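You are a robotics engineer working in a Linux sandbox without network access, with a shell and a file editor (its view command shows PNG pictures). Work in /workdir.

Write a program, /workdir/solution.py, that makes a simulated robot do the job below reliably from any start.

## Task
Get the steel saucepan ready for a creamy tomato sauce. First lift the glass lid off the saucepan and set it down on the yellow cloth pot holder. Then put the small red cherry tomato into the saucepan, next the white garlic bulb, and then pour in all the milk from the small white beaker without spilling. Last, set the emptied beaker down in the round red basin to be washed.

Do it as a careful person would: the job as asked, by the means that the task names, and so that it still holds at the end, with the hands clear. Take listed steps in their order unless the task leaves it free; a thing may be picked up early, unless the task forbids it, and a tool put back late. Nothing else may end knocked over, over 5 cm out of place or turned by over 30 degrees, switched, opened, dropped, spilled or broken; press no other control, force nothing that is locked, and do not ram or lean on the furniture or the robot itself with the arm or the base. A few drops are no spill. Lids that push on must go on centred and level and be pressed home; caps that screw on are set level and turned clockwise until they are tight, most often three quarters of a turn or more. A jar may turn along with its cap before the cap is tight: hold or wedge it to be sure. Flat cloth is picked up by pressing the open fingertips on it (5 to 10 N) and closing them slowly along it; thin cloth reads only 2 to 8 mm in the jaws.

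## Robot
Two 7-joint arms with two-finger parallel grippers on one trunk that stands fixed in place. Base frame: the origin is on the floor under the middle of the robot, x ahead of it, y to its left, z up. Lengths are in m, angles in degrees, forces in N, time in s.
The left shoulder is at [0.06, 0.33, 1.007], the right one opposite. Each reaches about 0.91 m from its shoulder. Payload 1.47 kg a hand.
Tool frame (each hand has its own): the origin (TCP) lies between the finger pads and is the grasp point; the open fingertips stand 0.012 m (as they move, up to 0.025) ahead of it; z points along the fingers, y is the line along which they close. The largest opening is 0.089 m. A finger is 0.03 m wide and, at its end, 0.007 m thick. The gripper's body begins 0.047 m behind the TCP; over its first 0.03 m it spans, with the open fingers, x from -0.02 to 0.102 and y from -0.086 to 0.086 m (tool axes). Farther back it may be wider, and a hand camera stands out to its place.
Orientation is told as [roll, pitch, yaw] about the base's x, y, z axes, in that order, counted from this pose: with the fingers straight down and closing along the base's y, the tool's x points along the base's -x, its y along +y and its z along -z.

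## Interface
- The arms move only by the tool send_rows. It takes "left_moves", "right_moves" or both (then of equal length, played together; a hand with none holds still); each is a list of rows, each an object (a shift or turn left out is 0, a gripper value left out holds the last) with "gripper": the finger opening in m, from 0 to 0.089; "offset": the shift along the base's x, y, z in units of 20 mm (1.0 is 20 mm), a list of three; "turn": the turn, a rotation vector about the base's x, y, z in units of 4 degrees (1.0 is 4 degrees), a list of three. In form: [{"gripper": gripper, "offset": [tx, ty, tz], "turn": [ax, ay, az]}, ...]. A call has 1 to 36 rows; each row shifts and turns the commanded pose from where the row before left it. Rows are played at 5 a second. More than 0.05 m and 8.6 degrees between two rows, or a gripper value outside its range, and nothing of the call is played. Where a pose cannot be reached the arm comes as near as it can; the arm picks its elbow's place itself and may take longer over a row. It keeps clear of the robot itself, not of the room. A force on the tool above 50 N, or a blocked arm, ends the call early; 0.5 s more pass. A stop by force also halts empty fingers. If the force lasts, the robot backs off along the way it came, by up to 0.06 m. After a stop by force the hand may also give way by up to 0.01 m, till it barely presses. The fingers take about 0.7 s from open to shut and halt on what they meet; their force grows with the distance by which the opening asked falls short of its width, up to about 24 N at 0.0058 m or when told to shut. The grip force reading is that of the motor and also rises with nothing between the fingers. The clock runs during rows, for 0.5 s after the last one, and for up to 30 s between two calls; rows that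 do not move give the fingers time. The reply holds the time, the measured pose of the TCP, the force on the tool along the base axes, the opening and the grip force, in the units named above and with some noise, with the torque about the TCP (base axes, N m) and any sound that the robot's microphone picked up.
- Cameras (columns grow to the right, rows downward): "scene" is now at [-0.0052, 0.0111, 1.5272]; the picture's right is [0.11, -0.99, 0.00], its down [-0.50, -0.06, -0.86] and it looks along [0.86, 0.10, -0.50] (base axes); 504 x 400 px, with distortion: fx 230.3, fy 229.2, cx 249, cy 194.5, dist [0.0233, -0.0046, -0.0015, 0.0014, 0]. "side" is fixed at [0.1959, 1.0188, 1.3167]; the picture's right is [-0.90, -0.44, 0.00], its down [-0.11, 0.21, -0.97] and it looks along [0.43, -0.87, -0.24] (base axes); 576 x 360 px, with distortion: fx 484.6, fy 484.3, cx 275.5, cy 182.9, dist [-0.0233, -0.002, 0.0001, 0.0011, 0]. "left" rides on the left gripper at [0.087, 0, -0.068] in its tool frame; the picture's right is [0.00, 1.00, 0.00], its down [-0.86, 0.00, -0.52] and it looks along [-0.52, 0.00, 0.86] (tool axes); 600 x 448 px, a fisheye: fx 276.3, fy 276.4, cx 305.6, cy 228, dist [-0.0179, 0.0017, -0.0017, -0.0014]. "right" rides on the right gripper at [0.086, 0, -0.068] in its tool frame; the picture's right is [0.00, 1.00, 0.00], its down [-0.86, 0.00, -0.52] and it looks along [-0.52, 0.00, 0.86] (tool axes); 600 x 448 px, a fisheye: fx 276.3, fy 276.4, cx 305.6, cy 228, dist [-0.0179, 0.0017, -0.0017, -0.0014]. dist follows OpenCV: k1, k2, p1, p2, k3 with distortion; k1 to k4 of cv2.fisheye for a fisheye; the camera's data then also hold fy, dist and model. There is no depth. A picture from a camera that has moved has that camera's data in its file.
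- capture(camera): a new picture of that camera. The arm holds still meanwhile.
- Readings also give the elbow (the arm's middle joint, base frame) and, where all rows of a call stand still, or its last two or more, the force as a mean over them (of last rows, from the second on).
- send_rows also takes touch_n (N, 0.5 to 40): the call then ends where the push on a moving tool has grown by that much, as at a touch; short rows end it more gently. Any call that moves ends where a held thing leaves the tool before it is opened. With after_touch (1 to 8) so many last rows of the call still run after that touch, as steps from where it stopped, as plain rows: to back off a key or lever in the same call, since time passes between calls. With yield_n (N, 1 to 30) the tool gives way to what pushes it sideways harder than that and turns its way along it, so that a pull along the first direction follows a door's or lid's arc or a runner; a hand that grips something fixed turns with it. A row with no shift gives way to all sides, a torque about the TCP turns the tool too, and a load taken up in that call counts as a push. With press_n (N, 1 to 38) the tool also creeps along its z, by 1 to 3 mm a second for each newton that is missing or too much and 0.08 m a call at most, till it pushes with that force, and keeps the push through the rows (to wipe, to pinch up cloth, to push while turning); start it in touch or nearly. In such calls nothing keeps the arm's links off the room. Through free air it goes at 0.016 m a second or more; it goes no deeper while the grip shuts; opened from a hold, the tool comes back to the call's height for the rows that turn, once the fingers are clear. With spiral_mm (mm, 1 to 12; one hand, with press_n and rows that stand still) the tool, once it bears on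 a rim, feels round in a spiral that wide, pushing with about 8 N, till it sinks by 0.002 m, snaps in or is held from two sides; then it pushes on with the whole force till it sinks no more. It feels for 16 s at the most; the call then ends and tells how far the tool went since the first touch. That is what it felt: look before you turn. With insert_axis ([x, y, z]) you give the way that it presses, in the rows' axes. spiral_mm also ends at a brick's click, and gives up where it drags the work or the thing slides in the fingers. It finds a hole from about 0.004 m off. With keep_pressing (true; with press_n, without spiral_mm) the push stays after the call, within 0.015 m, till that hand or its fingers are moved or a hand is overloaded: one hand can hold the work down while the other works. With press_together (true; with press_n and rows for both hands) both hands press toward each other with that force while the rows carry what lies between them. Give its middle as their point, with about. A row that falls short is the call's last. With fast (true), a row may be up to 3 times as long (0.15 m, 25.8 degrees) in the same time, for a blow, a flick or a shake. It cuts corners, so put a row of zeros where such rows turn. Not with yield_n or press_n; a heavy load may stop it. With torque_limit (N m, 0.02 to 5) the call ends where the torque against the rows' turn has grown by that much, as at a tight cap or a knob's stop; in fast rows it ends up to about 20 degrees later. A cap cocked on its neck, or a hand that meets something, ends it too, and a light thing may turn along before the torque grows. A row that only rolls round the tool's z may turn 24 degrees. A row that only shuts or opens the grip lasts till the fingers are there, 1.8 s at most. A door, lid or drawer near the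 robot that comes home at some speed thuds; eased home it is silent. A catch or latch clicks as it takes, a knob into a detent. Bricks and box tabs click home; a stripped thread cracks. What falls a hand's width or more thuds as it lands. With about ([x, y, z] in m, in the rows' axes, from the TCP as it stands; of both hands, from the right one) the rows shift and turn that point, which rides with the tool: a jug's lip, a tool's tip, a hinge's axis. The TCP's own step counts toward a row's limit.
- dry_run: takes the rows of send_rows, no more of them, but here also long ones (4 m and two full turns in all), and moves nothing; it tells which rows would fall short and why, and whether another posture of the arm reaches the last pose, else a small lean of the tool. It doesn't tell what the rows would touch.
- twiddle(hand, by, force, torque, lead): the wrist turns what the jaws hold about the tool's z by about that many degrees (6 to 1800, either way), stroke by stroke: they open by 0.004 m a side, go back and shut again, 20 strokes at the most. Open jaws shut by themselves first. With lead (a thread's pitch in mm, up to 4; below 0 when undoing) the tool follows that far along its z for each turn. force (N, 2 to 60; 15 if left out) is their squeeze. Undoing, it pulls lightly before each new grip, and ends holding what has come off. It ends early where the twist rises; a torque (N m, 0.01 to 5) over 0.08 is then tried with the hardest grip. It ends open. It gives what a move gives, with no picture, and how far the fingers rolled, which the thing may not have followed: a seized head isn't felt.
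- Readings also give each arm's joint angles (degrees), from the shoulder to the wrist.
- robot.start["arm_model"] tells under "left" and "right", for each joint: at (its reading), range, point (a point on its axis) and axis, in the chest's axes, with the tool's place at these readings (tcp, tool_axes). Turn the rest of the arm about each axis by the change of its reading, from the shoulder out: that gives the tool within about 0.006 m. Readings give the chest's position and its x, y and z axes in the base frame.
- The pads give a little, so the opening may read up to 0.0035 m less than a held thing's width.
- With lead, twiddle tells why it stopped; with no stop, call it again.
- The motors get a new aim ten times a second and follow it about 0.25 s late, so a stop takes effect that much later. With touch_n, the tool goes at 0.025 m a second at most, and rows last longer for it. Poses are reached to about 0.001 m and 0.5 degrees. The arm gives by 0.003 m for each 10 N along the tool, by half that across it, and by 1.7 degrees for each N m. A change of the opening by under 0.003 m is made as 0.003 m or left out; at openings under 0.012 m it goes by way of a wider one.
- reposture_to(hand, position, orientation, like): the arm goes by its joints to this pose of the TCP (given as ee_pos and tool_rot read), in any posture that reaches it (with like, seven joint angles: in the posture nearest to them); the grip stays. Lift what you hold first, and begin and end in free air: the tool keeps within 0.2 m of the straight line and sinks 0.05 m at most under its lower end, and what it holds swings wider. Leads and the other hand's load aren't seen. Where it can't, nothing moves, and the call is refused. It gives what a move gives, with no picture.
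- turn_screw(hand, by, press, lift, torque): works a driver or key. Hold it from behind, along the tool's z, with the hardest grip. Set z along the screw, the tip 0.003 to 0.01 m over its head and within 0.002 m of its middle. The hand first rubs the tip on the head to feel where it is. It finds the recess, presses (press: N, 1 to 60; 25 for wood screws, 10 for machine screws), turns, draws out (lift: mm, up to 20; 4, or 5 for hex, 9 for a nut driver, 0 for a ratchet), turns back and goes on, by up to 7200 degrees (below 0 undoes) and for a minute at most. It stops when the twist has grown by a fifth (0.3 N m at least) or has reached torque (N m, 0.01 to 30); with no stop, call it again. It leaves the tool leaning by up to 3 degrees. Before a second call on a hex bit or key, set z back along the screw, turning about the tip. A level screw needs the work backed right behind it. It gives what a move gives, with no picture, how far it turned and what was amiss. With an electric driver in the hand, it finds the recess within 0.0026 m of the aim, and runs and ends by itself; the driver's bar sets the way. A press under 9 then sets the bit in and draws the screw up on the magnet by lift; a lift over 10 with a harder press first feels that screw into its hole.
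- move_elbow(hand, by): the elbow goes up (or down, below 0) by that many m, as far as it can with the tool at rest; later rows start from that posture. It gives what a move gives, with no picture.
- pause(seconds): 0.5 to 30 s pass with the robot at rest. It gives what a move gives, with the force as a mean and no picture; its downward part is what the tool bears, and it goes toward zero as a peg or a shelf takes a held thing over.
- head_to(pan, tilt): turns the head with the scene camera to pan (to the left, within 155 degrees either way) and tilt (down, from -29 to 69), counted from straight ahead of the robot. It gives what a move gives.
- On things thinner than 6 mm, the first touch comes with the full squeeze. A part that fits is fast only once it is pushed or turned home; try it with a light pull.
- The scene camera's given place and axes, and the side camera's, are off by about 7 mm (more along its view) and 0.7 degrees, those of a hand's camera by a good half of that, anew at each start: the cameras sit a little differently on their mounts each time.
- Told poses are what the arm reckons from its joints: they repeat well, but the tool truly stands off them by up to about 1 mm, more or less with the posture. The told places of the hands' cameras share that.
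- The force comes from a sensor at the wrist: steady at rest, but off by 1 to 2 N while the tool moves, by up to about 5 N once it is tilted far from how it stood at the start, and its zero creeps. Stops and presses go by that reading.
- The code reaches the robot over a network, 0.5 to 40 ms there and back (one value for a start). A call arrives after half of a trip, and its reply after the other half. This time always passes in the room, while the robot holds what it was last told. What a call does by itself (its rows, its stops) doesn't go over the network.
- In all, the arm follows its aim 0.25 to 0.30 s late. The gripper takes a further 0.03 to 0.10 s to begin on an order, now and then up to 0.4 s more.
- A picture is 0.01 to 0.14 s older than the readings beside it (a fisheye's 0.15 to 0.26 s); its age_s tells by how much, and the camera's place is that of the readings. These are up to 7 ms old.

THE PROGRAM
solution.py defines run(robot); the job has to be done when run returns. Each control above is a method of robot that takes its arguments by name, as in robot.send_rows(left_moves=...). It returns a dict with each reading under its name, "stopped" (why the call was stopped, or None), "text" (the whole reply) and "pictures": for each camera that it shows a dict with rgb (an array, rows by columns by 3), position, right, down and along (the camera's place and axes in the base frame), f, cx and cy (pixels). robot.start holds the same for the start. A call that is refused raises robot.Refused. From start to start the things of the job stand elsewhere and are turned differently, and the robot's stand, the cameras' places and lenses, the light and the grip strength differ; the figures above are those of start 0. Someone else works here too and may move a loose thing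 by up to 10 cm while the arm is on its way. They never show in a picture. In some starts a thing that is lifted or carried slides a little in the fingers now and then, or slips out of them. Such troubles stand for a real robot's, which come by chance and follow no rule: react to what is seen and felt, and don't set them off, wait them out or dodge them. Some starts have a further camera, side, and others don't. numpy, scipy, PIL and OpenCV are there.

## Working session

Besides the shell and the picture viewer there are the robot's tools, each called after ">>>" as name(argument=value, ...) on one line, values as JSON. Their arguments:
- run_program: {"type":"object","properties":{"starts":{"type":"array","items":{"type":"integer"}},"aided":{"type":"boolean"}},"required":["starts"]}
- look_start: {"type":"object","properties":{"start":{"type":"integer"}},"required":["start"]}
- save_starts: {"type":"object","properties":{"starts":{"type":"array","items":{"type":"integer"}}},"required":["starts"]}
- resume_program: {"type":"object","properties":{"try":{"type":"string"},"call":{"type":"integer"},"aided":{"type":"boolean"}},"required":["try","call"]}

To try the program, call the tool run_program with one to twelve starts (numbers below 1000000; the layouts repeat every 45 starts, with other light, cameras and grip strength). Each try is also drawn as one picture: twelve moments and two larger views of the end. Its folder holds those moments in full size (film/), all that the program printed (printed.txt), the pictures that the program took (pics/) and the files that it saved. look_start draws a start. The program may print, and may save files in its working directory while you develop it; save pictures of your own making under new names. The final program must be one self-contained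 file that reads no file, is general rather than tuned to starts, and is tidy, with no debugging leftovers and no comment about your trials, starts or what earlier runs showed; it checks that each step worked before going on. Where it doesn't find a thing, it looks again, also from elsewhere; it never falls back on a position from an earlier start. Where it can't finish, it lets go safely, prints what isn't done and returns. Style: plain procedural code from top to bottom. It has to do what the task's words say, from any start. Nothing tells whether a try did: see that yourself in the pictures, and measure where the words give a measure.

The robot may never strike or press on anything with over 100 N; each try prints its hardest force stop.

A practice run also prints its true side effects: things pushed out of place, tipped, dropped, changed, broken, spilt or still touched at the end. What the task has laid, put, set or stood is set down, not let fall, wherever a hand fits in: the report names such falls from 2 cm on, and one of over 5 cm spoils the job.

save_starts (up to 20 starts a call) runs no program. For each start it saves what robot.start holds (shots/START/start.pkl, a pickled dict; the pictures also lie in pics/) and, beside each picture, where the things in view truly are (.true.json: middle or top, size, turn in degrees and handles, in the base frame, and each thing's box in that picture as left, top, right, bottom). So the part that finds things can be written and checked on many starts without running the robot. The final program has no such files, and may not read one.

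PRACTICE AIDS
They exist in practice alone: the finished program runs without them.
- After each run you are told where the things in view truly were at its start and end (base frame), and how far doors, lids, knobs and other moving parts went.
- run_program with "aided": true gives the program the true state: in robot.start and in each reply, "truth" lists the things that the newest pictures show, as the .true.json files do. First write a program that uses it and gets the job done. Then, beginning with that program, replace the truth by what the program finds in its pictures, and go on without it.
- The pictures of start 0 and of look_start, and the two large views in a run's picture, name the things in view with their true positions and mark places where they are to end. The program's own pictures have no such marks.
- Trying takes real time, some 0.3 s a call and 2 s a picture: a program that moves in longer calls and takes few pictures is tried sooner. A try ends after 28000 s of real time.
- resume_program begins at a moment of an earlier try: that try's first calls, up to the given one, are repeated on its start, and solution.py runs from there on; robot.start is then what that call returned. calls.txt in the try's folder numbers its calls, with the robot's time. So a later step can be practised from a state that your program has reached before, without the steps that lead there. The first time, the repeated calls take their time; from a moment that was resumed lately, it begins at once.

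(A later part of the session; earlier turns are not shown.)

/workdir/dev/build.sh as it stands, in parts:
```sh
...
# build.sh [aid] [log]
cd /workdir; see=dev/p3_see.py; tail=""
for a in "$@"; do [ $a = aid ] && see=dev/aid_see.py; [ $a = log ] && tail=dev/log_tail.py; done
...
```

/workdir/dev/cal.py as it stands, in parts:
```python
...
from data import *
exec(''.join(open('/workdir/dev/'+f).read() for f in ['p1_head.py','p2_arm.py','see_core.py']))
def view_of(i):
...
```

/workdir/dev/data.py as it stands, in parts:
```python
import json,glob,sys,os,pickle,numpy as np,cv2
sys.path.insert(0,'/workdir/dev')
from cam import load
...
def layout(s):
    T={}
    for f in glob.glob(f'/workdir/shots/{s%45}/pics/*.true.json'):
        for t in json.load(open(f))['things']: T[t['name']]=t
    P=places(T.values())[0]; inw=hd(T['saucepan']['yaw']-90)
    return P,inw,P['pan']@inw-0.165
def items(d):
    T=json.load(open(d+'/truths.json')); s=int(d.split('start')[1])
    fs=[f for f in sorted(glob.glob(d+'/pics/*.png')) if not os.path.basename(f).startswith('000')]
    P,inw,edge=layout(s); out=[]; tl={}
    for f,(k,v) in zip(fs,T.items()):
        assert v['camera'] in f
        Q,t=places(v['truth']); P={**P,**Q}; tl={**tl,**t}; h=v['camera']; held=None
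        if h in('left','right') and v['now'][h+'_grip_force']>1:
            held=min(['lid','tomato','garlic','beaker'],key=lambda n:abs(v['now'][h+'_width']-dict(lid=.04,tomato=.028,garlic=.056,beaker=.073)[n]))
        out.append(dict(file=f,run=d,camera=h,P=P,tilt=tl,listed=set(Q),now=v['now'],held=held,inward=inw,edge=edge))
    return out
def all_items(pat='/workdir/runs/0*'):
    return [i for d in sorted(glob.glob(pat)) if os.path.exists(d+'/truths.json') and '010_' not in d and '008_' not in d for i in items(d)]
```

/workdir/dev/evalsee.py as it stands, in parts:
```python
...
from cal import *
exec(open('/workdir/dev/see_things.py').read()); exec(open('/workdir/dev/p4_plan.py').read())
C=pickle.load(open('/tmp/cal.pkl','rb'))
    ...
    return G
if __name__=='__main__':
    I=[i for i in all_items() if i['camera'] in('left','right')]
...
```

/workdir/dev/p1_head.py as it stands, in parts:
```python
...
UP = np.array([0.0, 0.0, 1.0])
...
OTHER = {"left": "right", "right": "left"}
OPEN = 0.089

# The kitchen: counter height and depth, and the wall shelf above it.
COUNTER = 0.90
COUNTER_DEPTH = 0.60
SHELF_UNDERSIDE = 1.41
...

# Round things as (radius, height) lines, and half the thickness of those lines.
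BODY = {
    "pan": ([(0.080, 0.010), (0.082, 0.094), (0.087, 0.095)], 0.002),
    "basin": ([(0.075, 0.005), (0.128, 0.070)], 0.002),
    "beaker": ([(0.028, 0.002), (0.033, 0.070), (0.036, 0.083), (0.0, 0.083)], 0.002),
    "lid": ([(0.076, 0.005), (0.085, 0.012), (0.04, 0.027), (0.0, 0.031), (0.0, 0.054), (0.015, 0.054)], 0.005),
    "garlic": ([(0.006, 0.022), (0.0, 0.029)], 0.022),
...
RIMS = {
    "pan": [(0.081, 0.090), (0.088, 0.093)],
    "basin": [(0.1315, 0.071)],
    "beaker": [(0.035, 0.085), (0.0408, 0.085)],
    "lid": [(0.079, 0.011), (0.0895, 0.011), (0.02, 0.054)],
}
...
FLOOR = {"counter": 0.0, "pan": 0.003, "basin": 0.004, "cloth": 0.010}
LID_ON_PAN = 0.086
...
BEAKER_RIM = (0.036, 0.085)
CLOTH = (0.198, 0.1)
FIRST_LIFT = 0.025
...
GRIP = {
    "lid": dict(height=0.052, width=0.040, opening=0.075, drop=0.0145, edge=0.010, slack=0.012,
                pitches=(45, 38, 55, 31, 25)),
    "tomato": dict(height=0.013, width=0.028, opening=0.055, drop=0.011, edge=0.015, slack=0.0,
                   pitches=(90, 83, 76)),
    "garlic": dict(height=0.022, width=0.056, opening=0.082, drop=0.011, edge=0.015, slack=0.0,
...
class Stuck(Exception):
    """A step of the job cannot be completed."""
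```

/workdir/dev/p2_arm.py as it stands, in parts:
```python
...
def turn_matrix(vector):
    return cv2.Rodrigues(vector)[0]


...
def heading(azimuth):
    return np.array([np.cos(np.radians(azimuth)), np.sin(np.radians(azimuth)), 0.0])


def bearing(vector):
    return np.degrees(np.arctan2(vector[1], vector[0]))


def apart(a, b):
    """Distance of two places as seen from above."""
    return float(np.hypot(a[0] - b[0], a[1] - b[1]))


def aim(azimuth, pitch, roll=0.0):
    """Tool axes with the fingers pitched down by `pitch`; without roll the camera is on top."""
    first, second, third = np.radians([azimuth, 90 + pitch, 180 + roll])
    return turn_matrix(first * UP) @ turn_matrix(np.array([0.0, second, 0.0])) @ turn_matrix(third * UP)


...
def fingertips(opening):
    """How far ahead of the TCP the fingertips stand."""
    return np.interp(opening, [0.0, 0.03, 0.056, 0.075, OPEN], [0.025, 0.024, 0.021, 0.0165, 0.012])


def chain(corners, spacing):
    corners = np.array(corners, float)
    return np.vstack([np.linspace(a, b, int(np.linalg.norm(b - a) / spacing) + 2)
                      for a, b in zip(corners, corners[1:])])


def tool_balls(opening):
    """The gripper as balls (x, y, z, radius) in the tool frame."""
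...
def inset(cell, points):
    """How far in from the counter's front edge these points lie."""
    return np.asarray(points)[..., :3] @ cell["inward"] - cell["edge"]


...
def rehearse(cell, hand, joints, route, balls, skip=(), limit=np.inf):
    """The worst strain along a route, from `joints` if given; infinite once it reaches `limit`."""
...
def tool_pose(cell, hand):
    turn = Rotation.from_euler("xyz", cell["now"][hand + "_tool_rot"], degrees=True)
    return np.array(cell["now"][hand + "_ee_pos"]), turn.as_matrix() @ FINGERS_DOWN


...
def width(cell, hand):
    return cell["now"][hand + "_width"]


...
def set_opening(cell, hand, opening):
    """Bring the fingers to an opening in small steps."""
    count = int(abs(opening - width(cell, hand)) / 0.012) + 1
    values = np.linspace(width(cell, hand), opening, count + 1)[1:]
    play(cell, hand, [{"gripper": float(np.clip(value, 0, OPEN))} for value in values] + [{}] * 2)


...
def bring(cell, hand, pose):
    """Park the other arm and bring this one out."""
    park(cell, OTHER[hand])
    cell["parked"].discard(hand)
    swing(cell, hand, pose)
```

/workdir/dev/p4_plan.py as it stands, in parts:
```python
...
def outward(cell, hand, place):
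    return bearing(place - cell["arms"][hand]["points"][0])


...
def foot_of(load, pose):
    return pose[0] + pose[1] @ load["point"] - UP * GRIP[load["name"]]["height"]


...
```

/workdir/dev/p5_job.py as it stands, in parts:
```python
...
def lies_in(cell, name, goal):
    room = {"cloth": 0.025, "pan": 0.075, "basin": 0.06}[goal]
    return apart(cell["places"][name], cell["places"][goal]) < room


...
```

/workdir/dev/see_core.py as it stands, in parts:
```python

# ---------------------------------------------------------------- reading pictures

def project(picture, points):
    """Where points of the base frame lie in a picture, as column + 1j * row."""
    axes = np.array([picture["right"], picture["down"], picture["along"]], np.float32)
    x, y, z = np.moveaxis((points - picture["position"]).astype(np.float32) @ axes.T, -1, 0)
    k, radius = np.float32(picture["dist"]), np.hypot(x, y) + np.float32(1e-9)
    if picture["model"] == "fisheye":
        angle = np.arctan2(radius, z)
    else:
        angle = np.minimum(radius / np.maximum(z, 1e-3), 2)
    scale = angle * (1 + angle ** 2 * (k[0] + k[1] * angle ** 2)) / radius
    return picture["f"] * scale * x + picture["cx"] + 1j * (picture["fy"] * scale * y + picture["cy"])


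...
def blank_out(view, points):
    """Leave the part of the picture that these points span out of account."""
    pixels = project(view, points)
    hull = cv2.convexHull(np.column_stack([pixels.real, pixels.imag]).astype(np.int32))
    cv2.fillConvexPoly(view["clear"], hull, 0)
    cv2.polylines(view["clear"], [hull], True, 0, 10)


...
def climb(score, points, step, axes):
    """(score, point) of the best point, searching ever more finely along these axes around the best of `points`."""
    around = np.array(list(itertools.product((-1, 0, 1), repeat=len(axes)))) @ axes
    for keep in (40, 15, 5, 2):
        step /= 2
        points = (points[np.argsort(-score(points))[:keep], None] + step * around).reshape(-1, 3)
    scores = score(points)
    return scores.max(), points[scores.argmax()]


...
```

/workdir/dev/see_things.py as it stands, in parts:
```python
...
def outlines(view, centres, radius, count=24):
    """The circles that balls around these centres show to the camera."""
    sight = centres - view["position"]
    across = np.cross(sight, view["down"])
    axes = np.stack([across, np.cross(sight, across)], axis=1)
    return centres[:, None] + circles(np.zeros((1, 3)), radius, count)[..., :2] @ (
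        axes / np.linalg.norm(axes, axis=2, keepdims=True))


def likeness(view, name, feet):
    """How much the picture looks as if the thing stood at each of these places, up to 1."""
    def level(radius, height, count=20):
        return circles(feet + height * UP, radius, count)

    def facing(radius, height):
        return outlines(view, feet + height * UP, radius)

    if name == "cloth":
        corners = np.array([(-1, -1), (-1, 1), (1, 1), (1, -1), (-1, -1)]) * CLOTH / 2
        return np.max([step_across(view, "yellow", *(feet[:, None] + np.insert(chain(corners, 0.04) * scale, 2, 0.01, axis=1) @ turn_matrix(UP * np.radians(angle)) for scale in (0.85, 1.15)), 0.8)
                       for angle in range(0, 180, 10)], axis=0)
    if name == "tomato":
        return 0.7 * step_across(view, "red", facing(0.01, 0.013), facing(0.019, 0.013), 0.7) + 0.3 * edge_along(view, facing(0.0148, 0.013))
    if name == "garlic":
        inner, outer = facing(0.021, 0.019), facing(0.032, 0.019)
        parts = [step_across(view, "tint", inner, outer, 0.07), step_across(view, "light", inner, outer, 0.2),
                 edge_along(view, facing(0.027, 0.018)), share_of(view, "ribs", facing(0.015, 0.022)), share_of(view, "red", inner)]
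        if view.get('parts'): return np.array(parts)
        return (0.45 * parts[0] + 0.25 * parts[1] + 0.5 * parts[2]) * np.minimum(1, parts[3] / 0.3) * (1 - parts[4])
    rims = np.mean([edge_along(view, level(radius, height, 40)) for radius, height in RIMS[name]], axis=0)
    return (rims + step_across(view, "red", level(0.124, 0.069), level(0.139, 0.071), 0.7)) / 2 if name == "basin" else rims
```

View /tmp/c.png

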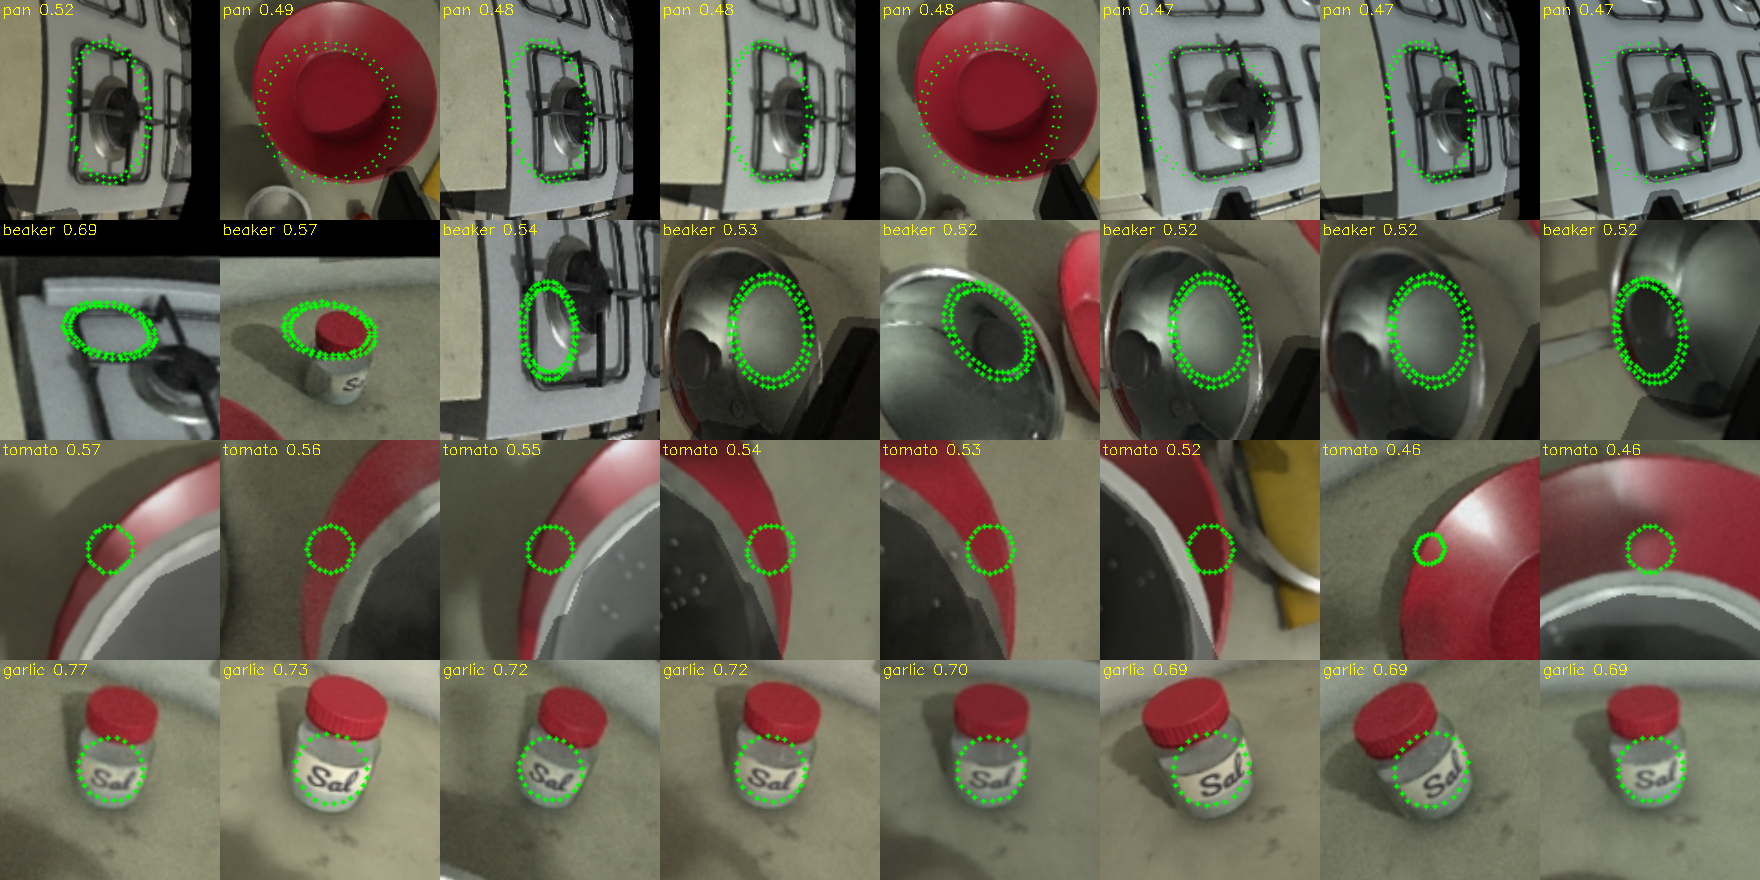

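```bash
cd /workdir
cat > dev/p3_see.py <<'EOF'

# ---------------------------------------------------------------- reading pictures

def project(view, points):
    """Where points of the base frame lie in a picture, as column + 1j * row."""
    axes = np.array([view["right"], view["down"], view["along"]], np.float32)
    x, y, z = np.moveaxis((points - view["position"]).astype(np.float32) @ axes.T, -1, 0)
    k, radius = np.float32(view["dist"]), np.hypot(x, y) + np.float32(1e-9)
    spread = np.arctan2(radius, z) if view["model"] == "fisheye" else np.minimum(radius / np.maximum(z, 1e-3), 2)
    scale = spread * (1 + spread ** 2 * (k[0] + k[1] * spread ** 2)) / radius
    return view["f"] * scale * x + view["cx"] + 1j * (view["fy"] * scale * y + view["cy"])


def view_of(picture):
    """A picture with the layers that the search reads.

    Brightness and colours are on a log scale, so that their steps do not depend on the light; "tint" tells
    white from the greenish counter. "edge" is complex: an edge's strength, and twice its direction. "clear"
    marks the usable pixels, and "enough" is the share of a shape that has to lie on them to count in full."""
    logs = np.log(cv2.GaussianBlur(picture["rgb"].astype(np.float32), (0, 0), 0.9) + 10)
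    light = logs.mean(axis=2)
    red, blue = (cv2.GaussianBlur(logs[..., channel] - logs[..., 1], (0, 0), 1.0) for channel in (0, 2))
    slopes = [cv2.Sobel(layer, cv2.CV_32F, 1, 0) + 1j * cv2.Sobel(layer, cv2.CV_32F, 0, 1)
              for layer in (light, red, blue)]
    edge = sum(slope ** 2 for slope in slopes) / (sum(abs(slope) ** 2 for slope in slopes) + 0.2 ** 2)
    rows, columns = light.shape
    clear = cv2.circle(np.zeros_like(light), (columns // 2, rows // 2), columns // 2 - 8, 1, -1)
    clear[[0, -1]] = 0
    return dict(picture, light=light, red=red, yellow=-blue, navy=blue - red, tint=red + blue,
                edge=edge, texture=abs(edge), clear=clear, enough=1.0)


def blank_out(view, points):
    """Leave the part of the picture that these points span out of account."""
    pixels = project(view, points)
    hull = cv2.convexHull(np.column_stack([pixels.real, pixels.imag]).astype(np.int32))
    cv2.fillConvexPoly(view["clear"], hull, 0)
    cv2.polylines(view["clear"], [hull], True, 0, 10)


def blank_out_hand(view, pose, opening):
    pad, tip = opening / 2, fingertips(opening)
    finger = (-0.015, 0.015), (pad, pad + 0.009), (tip, tip - 0.04)
    knuckle = (-0.015, 0.015), (pad - 0.005, pad + 0.03), (tip - 0.035, tip - 0.07)
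    palm = (-0.02, 0.022), (0.0, 0.045), (-0.047, -0.07)
    for box, side in itertools.product((finger, knuckle, palm), (1, -1)):
        blank_out(view, np.array(list(itertools.product(*box))) * (1, side, 1) @ pose[1].T + pose[0])


def blank_out_thing(view, name, foot):
    line, thickness = BODY[name]
    blank_out(view, np.vstack([circles(foot[None] + (height + rise) * UP, radius + thickness)[0]
                               for radius, height in line for rise in (-thickness / 2, thickness / 2)]))


def read(view, layer, pixels):
    rows = np.clip(pixels.imag + 0.5, 0, view[layer].shape[0] - 1).astype(np.int32)
    columns = np.clip(pixels.real + 0.5, 0, view[layer].shape[1] - 1).astype(np.int32)
    return view[layer][rows, columns]


def mean_in_view(view, values, clear):
    return (values * clear).mean(axis=-1) / np.maximum(clear.mean(axis=-1), view["enough"])


def edge_along(view, lines):
    """How well the picture's edges follow these lines: 1 all along, 0 by chance."""
    pixels = project(view, lines)
    middles, ways = (pixels[..., 1:] + pixels[..., :-1]) / 2, np.diff(pixels) + np.float32(1e-6)
    return mean_in_view(view, -(read(view, "edge", middles) * ways.conj() / ways).real, read(view, "clear", middles))


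def step_across(view, layer, inner, outer, full):
    """How much higher a layer is at inner points than at the outer ones beside them: 1 from `full` on."""
    inner, outer = project(view, inner), project(view, outer)
    steps = np.clip((read(view, layer, inner) - read(view, layer, outer)) / full, -1, 1)
    return mean_in_view(view, steps, read(view, "clear", inner) * read(view, "clear", outer))


def circles(centres, radius, count=24):
    return centres[:, None] + radius * heading(np.linspace(0, 360, count + 1)).T


def outlines(view, centres, radius):
    """The circles that balls around these centres show to the camera."""
    sight = centres - view["position"]
    across = np.cross(sight, view["down"])
    axes = np.stack([across, np.cross(sight, across)], axis=1)
    axes /= np.linalg.norm(axes, axis=2, keepdims=True)
    return centres[:, None] + circles(np.zeros((1, 3)), radius)[..., :2] @ axes


def lattice(*ranges):
    return np.stack(np.meshgrid(*ranges), axis=-1).reshape(-1, len(ranges))


def climb(score, points, step, axes):
    """(score, point) of the best point, searching ever more finely along these axes around the best of `points`."""
    around = lattice(*[(-1, 0, 1)] * len(axes)) @ axes
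    for keep in (40, 15, 5, 2):
        step /= 2
        points = (points[np.argsort(-score(points))[:keep], None] + step * around).reshape(-1, points.shape[1])
    scores = score(points)
    return scores.max(), points[scores.argmax()]


def rims_at(view, name, feet):
    return np.mean([edge_along(view, circles(feet + height * UP, radius, 40)) for radius, height in RIMS[name]], axis=0)


def likeness(view, name, feet):
    """How much the picture looks as if the thing stood at each of these places, up to 1."""
    def level_step(layer, height, inner, outer, full):
        return step_across(view, layer, circles(feet + height * UP, inner), circles(feet + height * UP, outer), full)

    if name == "cloth":
        border = chain(np.array([(-1, -1, 0), (-1, 1, 0), (1, 1, 0), (1, -1, 0), (-1, -1, 0)]) * CLOTH / 2, 0.05)
        turned = [border @ turn_matrix(np.radians(angle) * UP) for angle in range(0, 180, 10)]
        top = feet[:, None] + CLOTH[2] * UP
        return np.max([step_across(view, "yellow", top + 0.8 * line, top + 1.2 * line, 0.4) for line in turned], axis=0)
    if name == "tomato":
        inner, skin, outer = (outlines(view, feet + 0.013 * UP, radius) for radius in (0.01, 0.0148, 0.019))
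        return 0.65 * step_across(view, "red", inner, outer, 0.45) + 0.35 * edge_along(view, skin)
    if name == "garlic":
        inner, skin, outer = (outlines(view, feet + 0.016 * UP, radius) for radius in (0.021, 0.027, 0.032))
        core = project(view, outlines(view, feet + 0.022 * UP, 0.015))
        ribbed = np.minimum(1, read(view, "texture", core).mean(axis=-1) / 0.3)
        pale = (abs(read(view, "red", core)) + abs(read(view, "yellow", core)) < 0.8).mean(axis=-1)
        return ribbed * pale * (0.4 * step_across(view, "tint", inner, outer, 0.07) + 0.45 * edge_along(view, skin)
                                + 0.25 * step_across(view, "light", inner, outer, 0.2))
    if name == "basin":
        return 0.5 * rims_at(view, name, feet) + 0.5 * level_step("red", 0.07, 0.124, 0.139, 0.45)
    if name == "beaker":
        return 0.8 * rims_at(view, name, feet) + 0.2 * level_step("light", 0.085, 0.038, 0.03, 0.15)
    return 1.15 * rims_at(view, name, feet)


def camera_error(view, pose, opening):
    """(score, shift in the tool frame) of a hand's camera against its told place, from where the fingers show."""
    pad, tip = opening / 2, fingertips(opening)
    finger = chain([(0.015, pad + 0.007, tip - 0.015), (0.015, pad + 0.007, tip), (0.015, pad + 0.002, tip),
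                    (0.014, pad, tip - 0.001), (-0.014, pad, tip - 0.001), (-0.014, pad, tip - 0.025)], 0.002)
    fingers = np.array([finger, finger * (1, -1, 1)])
    return climb(lambda shifts: edge_along(view, (fingers - shifts[:, None, None]) @ pose[1].T + pose[0]).mean(axis=1),
                 lattice(*[np.linspace(-0.014, 0.014, 21)] * 3), 0.0014, np.eye(3))


# ---------------------------------------------------------------- finding things

def counter_edge(view):
    """(score, (azimuth in radians, distance)) of the line where the counter's slab meets the blue cabinets."""
    def score(lines):
        inward = heading(np.degrees(lines[:, 0])).T[:, None]
        points = lines[:, 1, None, None] * inward + np.linspace(-0.6, 0.6, 60)[:, None] * np.cross(UP, inward)
        points += UP * (COUNTER - SLAB)
        return (step_across(view, "navy", points - 0.015 * UP, points + 0.015 * UP, 0.35) + edge_along(view, points)) / 2

    return climb(score, lattice(np.arange(-1.5, 1.5, 0.02), np.arange(0.3, 0.9, 0.01)), 0.02, np.eye(2))


def find_counter(cell):
    """Find the counter's front edge with the head's camera, turning the head until it shows."""
    robot = cell["robot"]
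    picture = robot.start["pictures"]["scene"]
    for pan in (0, 40, -40, 80, -80, None):
        score, (azimuth, cell["edge"]) = counter_edge(view_of(picture))
        if score > 0.35:
            cell["inward"] = heading(np.degrees(azimuth))
            return
        if pan is not None:
            cell["now"] = robot.head_to(pan=pan, tilt=45)
            picture = robot.capture(camera="scene")["pictures"]["scene"]
    raise Stuck("the counter is not in sight")


def on_counter(cell, depth, side):
    """The points of the counter that lie so far in from its edge and so far to the left."""
    return (np.multiply.outer(cell["edge"] + depth, cell["inward"])
            + np.multiply.outer(side, np.cross(UP, cell["inward"])) + UP * COUNTER)


def possible_places(cell, view, name, anywhere):
    """Places in steep view where a thing may stand: near its last place, or anywhere on the counter."""
    step = 0.012 if name == "cloth" else 0.004
    if anywhere or name not in cell["places"]:
        feet = on_counter(cell, *lattice(np.arange(0, COUNTER_DEPTH, step), np.arange(-0.8, 0.8, step)).T)
    else:
        feet = cell["places"][name] * (1, 1, 0) + lattice(*[np.arange(-0.132, 0.133, step)] * 2, [COUNTER])
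    for support in ("cloth", "basin", "pan"):
        if name in GRIP and support in cell["places"]:
            over = np.hypot(*(feet - cell["places"][support])[:, :2].T) < 0.08
            feet[over, 2] = COUNTER + (LID_ON_PAN if (name, support) == ("lid", "pan") else FLOOR[support])
    sight = view["position"] - feet - UP * (RIMS[name][0][1] if name in RIMS else 0.0)
    depth = inset(cell, feet)
    steep = np.hypot(sight[:, 0], sight[:, 1]) < 1.15 * sight[:, 2]
    return feet[steep & (depth > 0) & (depth < (0.38 if name in GRIP else 0.48))], step


def search(cell, view, name, anywhere):
    """(score, place) of the best match for a thing. Where it was before, it may be half hidden and a poorer match."""
    def score(feet):
        stayed = np.hypot(*(feet - cell["places"].get(name, np.inf))[:, :2].T) < 0.015
        return likeness(dict(view, enough=np.where(stayed, 0.4, 0.8)), name, feet) + 0.15 * stayed

    feet, step = possible_places(cell, view, name, anywhere)
    return climb(score, feet, step, np.eye(3)[:2]) if len(feet) else (0.0, None)


def hand_view(cell, hand):
    """A new picture of a hand's camera, with the camera's place corrected."""
    view = view_of(cell["robot"].capture(camera=hand)["pictures"][hand])
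    pose = tool_pose(cell, hand)
    if cell["cameras"][hand][0] < 0.75 and not cell["load"]:
        cell["cameras"][hand] = max(cell["cameras"][hand], camera_error(view, pose, width(cell, hand)),
                                    key=lambda pair: pair[0])
    return dict(view, position=view["position"] + pose[1] @ cell["cameras"][hand][1])


def look(cell, hand, lost=(), view=None):
    """Update the places from a hand's camera, searching the whole counter for lost things; return the names seen.

    A place is kept if it stems from a better view and this one agrees with it."""
    view, pose, load, seen = view or hand_view(cell, hand), tool_pose(cell, hand), cell["load"], set()
    blank_out_hand(view, pose, width(cell, hand))
    if load and load["name"] != "lid":
        blank_out_thing(view, load["name"], foot_of(load, pose))
    for name in THINGS:
        if load and load["name"] == name:
            continue
        score, place = search(cell, view, name, name in lost)
        cell["doubts"][name] += 0.0002
        if score > 0.63:
            seen.add(name)
            sight = view["position"] - place
            doubt = 0.01 * np.linalg.norm(sight) ** 3 / sight[2] ** 2
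            if doubt < cell["doubts"][name] or apart(place, cell["places"][name]) > 0.003 + 2 * doubt:
                cell["places"][name], cell["doubts"][name] = place, doubt
            if name in ("lid", "beaker"):
                blank_out_thing(view, name, place)
    return seen


def held_beaker(view, foot):
    """(score, place) of the beaker in the fingers, which were thought to hold it at `foot`."""
    feet = foot + lattice(*[np.arange(-0.012, 0.0121, 0.002)] * 2, np.arange(-0.06, 0.0151, 0.002))
    return climb(functools.partial(rims_at, view, "beaker"), feet, 0.002, np.eye(3))


def survey(cell, names):
    """Look down on the counter from one point after another until these things are seen; return those that are not."""
    lost = set(names)
    for hand, side, depth in STATIONS:
        spot = on_counter(cell, depth, side) + 0.29 * UP
        pose = spot, aim((bearing(cell["inward"]) + outward(cell, hand, spot)) / 2, 50)
        if lost and rehearse(cell, hand, None, [pose], tool_balls(OPEN)) < 10:
            bring(cell, hand, pose)
            set_opening(cell, hand, OPEN)
            lost -= look(cell, hand, lost)
    return lost


def find(cell, names, hand=None):
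    """Bring the places of these things up to date, first from where a hand is, then from elsewhere."""
    lost = set(names) - (look(cell, hand) if hand else set())
    for name in survey(cell, lost):
        hidden_in_pan = name in ("tomato", "garlic") and name in cell["places"] and lies_in(cell, name, "pan")
        if not hidden_in_pan:
            raise Stuck(f"the {name} is nowhere to be seen")
EOF
python3 - <<'EOF'
s=open('/workdir/dev/p1_head.py').read()
s=s.replace('CLOTH = (0.198, 0.1)','CLOTH = np.array([0.198, 0.1, 0.008])')
s=s.replace("# The kitchen: counter height and depth, and the wall shelf above it.\nCOUNTER = 0.90\n","# The kitchen: the counter's height, thickness and depth, and the wall shelf above it.\nCOUNTER = 0.90\nSLAB = 0.03\n")
s=s.replace("# Round things as","""# Where the hands survey the counter from: (hand, distance to the left, distance in from the edge).
STATIONS = [("left", 0.13, -0.03), ("right", -0.2, -0.03), ("right", 0.0, -0.03), ("right", -0.4, 0.0),
            ("left", -0.05, 0.0), ("left", 0.35, 0.0), ("left", 0.15, 0.1), ("right", -0.15, 0.1)]

# The things of the job, each after those that it may stand on or be hidden by.
THINGS = ("basin", "pan", "cloth", "lid", "beaker", "tomato", "garlic")

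# Round things as""")
open('/workdir/dev/p1_head.py','w').write(s)
s=open('/workdir/dev/p2_arm.py').read()
s=s.replace("np.sin(np.radians(azimuth)), 0.0])","np.sin(np.radians(azimuth)), 0.0 * azimuth])")
open('/workdir/dev/p2_arm.py','w').write(s)
EOF
cat > dev/replay.py <<'EOF'
import sys,time; sys.path.insert(0,'/workdir/dev')
from data import *
exec(''.join(open('/workdir/dev/'+f).read() for f in ['p1_head.py','p2_arm.py','p3_see.py','p4_plan.py']))
class Bot:
    def capture(s,camera): return {'pictures':{camera:load(s.file)}}
_search=search
def search(cell,view,name,anywhere):
    r=_search(cell,view,name,anywhere); cell['scores'][name]=r; return r
def replay(d,verbose=False):
    its=[i for i in items(d) if i['camera'] in OTHER]; i0=its[0]
    cell=dict(robot=Bot(),inward=i0['inward'],edge=i0['edge'],places={},doubts=dict.fromkeys(THINGS,1.0),cameras=dict.fromkeys(OTHER,(0.5,np.zeros(3))),load=None,scores={})
    survey_run='012_' in d or os.path.exists(d+'/SURVEYED'); rng=np.random.default_rng(0); R=[]
    if not survey_run:
        cell['places']={n:p+np.r_[rng.normal(0,.004,2),0] for n,p in i0['P'].items()}; cell['doubts']=dict.fromkeys(THINGS,.006)
    prev=None
    for k,i in enumerate(its):
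        h=i['camera']; cell['now']=i['now']; cell['robot'].file=i['file']; pose=tool_pose(cell,h)
        if prev and not i['held']: cell['places'][prev]=i['P'][prev]+np.r_[rng.normal(0,.002,2),0]; cell['doubts'][prev]=1.0
        prev=n=i['held']; cell['load']=n and dict(name=n,point=(i['P'][n]+UP*GRIP[n]['height']-pose[0])@pose[1])
        if '012_' in d: cell['places']={}; cell['doubts']=dict.fromkeys(THINGS,1.0)
        t=time.time(); v=hand_view(cell,h); extra=''
        if n=='beaker':
            s,q=held_beaker(v,i['P'][n]+UP*.02); extra='held %.2f %s'%(s,np.round((q-i['P'][n])*1e3)); R.append(dict(name='held',s=s,err=q-i['P'][n],file=i['file']))
        cell['scores']={}; seen=look(cell,h,view=v); o=[]
        for n,(s,q) in cell['scores'].items():
            p=i['P'][n]; dd=p+UP*(RIMS[n][0][1] if n in RIMS else 0)-v['position']; ang=np.degrees(np.arctan2(np.hypot(*dd[:2]),-dd[2]))
            R.append(dict(name=n,s=s,off=apart(q,p) if q is not None else 1,q=q,kept=apart(cell['places'][n],p) if n in cell['places'] else -1,ang=ang,d=dd,p=p,file=i['file'],held=i['held'],k=k,inpan=n!='pan' and apart(p,i['P']['pan'])<.08,reach=apart(p,pose[0]),cam=cell['cameras'][h][0]))
            if n in seen: o.append('%s %.2f %.0f'%(n,s,R[-1]['off']*1e3))
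        if verbose: print(os.path.basename(i['file']),i['held'],' | '.join(o),extra,'%.1fs'%(time.time()-t))
    return R
if __name__=='__main__':
    if sys.argv[1]=='edge':
        E=[]
        for s in range(45):
            P,inw,e=layout(s); sc,(a,dd)=counter_edge(view_of(load(f'/workdir/shots/{s}/pics/000_scene.png'))); E.append([sc,np.degrees(a)-bearing(inw),(dd-e)*1e3])
        E=np.array(E); print(E.min(0),E.mean(0),E.max(0),E.std(0))
    elif sys.argv[1].startswith('runs'): replay(sys.argv[1],True)
    else:
        ds=[d for d in sorted(glob.glob('/workdir/runs/0*')) if os.path.exists(d+'/truths.json') and d.split('/')[-1][:3] not in('007','008','010')][int(sys.argv[1])::2]
        pickle.dump([r for d in ds for r in replay(d)],open(f'/tmp/rp{sys.argv[1]}.pkl','wb'))
EOF
python3 dev/replay.py edge; python3 dev/replay.py runs/011_start41
```

```text
[  0.59232962  -1.21753531 -36.25      ] [  0.90205618   0.16450723 -13.19977305] [ 0.98595279  1.71887339 12.5       ] [ 0.07365145  0.639257   10.64167006]
011_right.png None basin 0.93 5 | pan 0.94 3 | lid 1.13 1  0.9s
014_right.png None pan 1.03 2 | lid 1.15 1  0.4s
016_right.png None pan 0.91 5 | lid 1.01 3  0.4s
027_right.png lid cloth 1.04 5 | garlic 1.11 2  0.4s
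036_right.png None cloth 1.15 9 | lid 1.19 0 | garlic 0.94 4  0.6s
045_left.png None cloth 1.15 20 | lid 0.81 3 | tomato 1.10 1 | garlic 1.06 3  0.9s
048_left.png None cloth 1.15 17 | lid 0.66 3 | tomato 1.02 2 | garlic 0.80 4  0.4s
050_left.png None cloth 1.12 20 | tomato 0.94 1  0.4s
061_left.png tomato pan 1.04 2  0.3s
069_left.png None pan 0.97 3 | tomato 1.12 3  0.4s
073_left.png None beaker 1.05 2 | garlic 1.07 1  0.5s
075_left.png None garlic 1.02 2  0.4s
078_left.png None garlic 0.95 5  0.4s
088_left.png garlic pan 0.99 2 | tomato 1.09 1  0.3s
095_left.png None pan 1.09 2 | tomato 1.11 1 | garlic 0.67 2  0.4s
102_right.png None beaker 1.01 1  0.5s
105_right.png None beaker 1.07 1  0.4s
107_right.png None beaker 0.87 2  0.3s
116_right.png beaker pan 1.10 2 | tomato 1.02 4 held 0.59 [ -1.   1. -38.] 0.5s
128_right.png None pan 0.91 3 | tomato 0.98 3  0.5s
```

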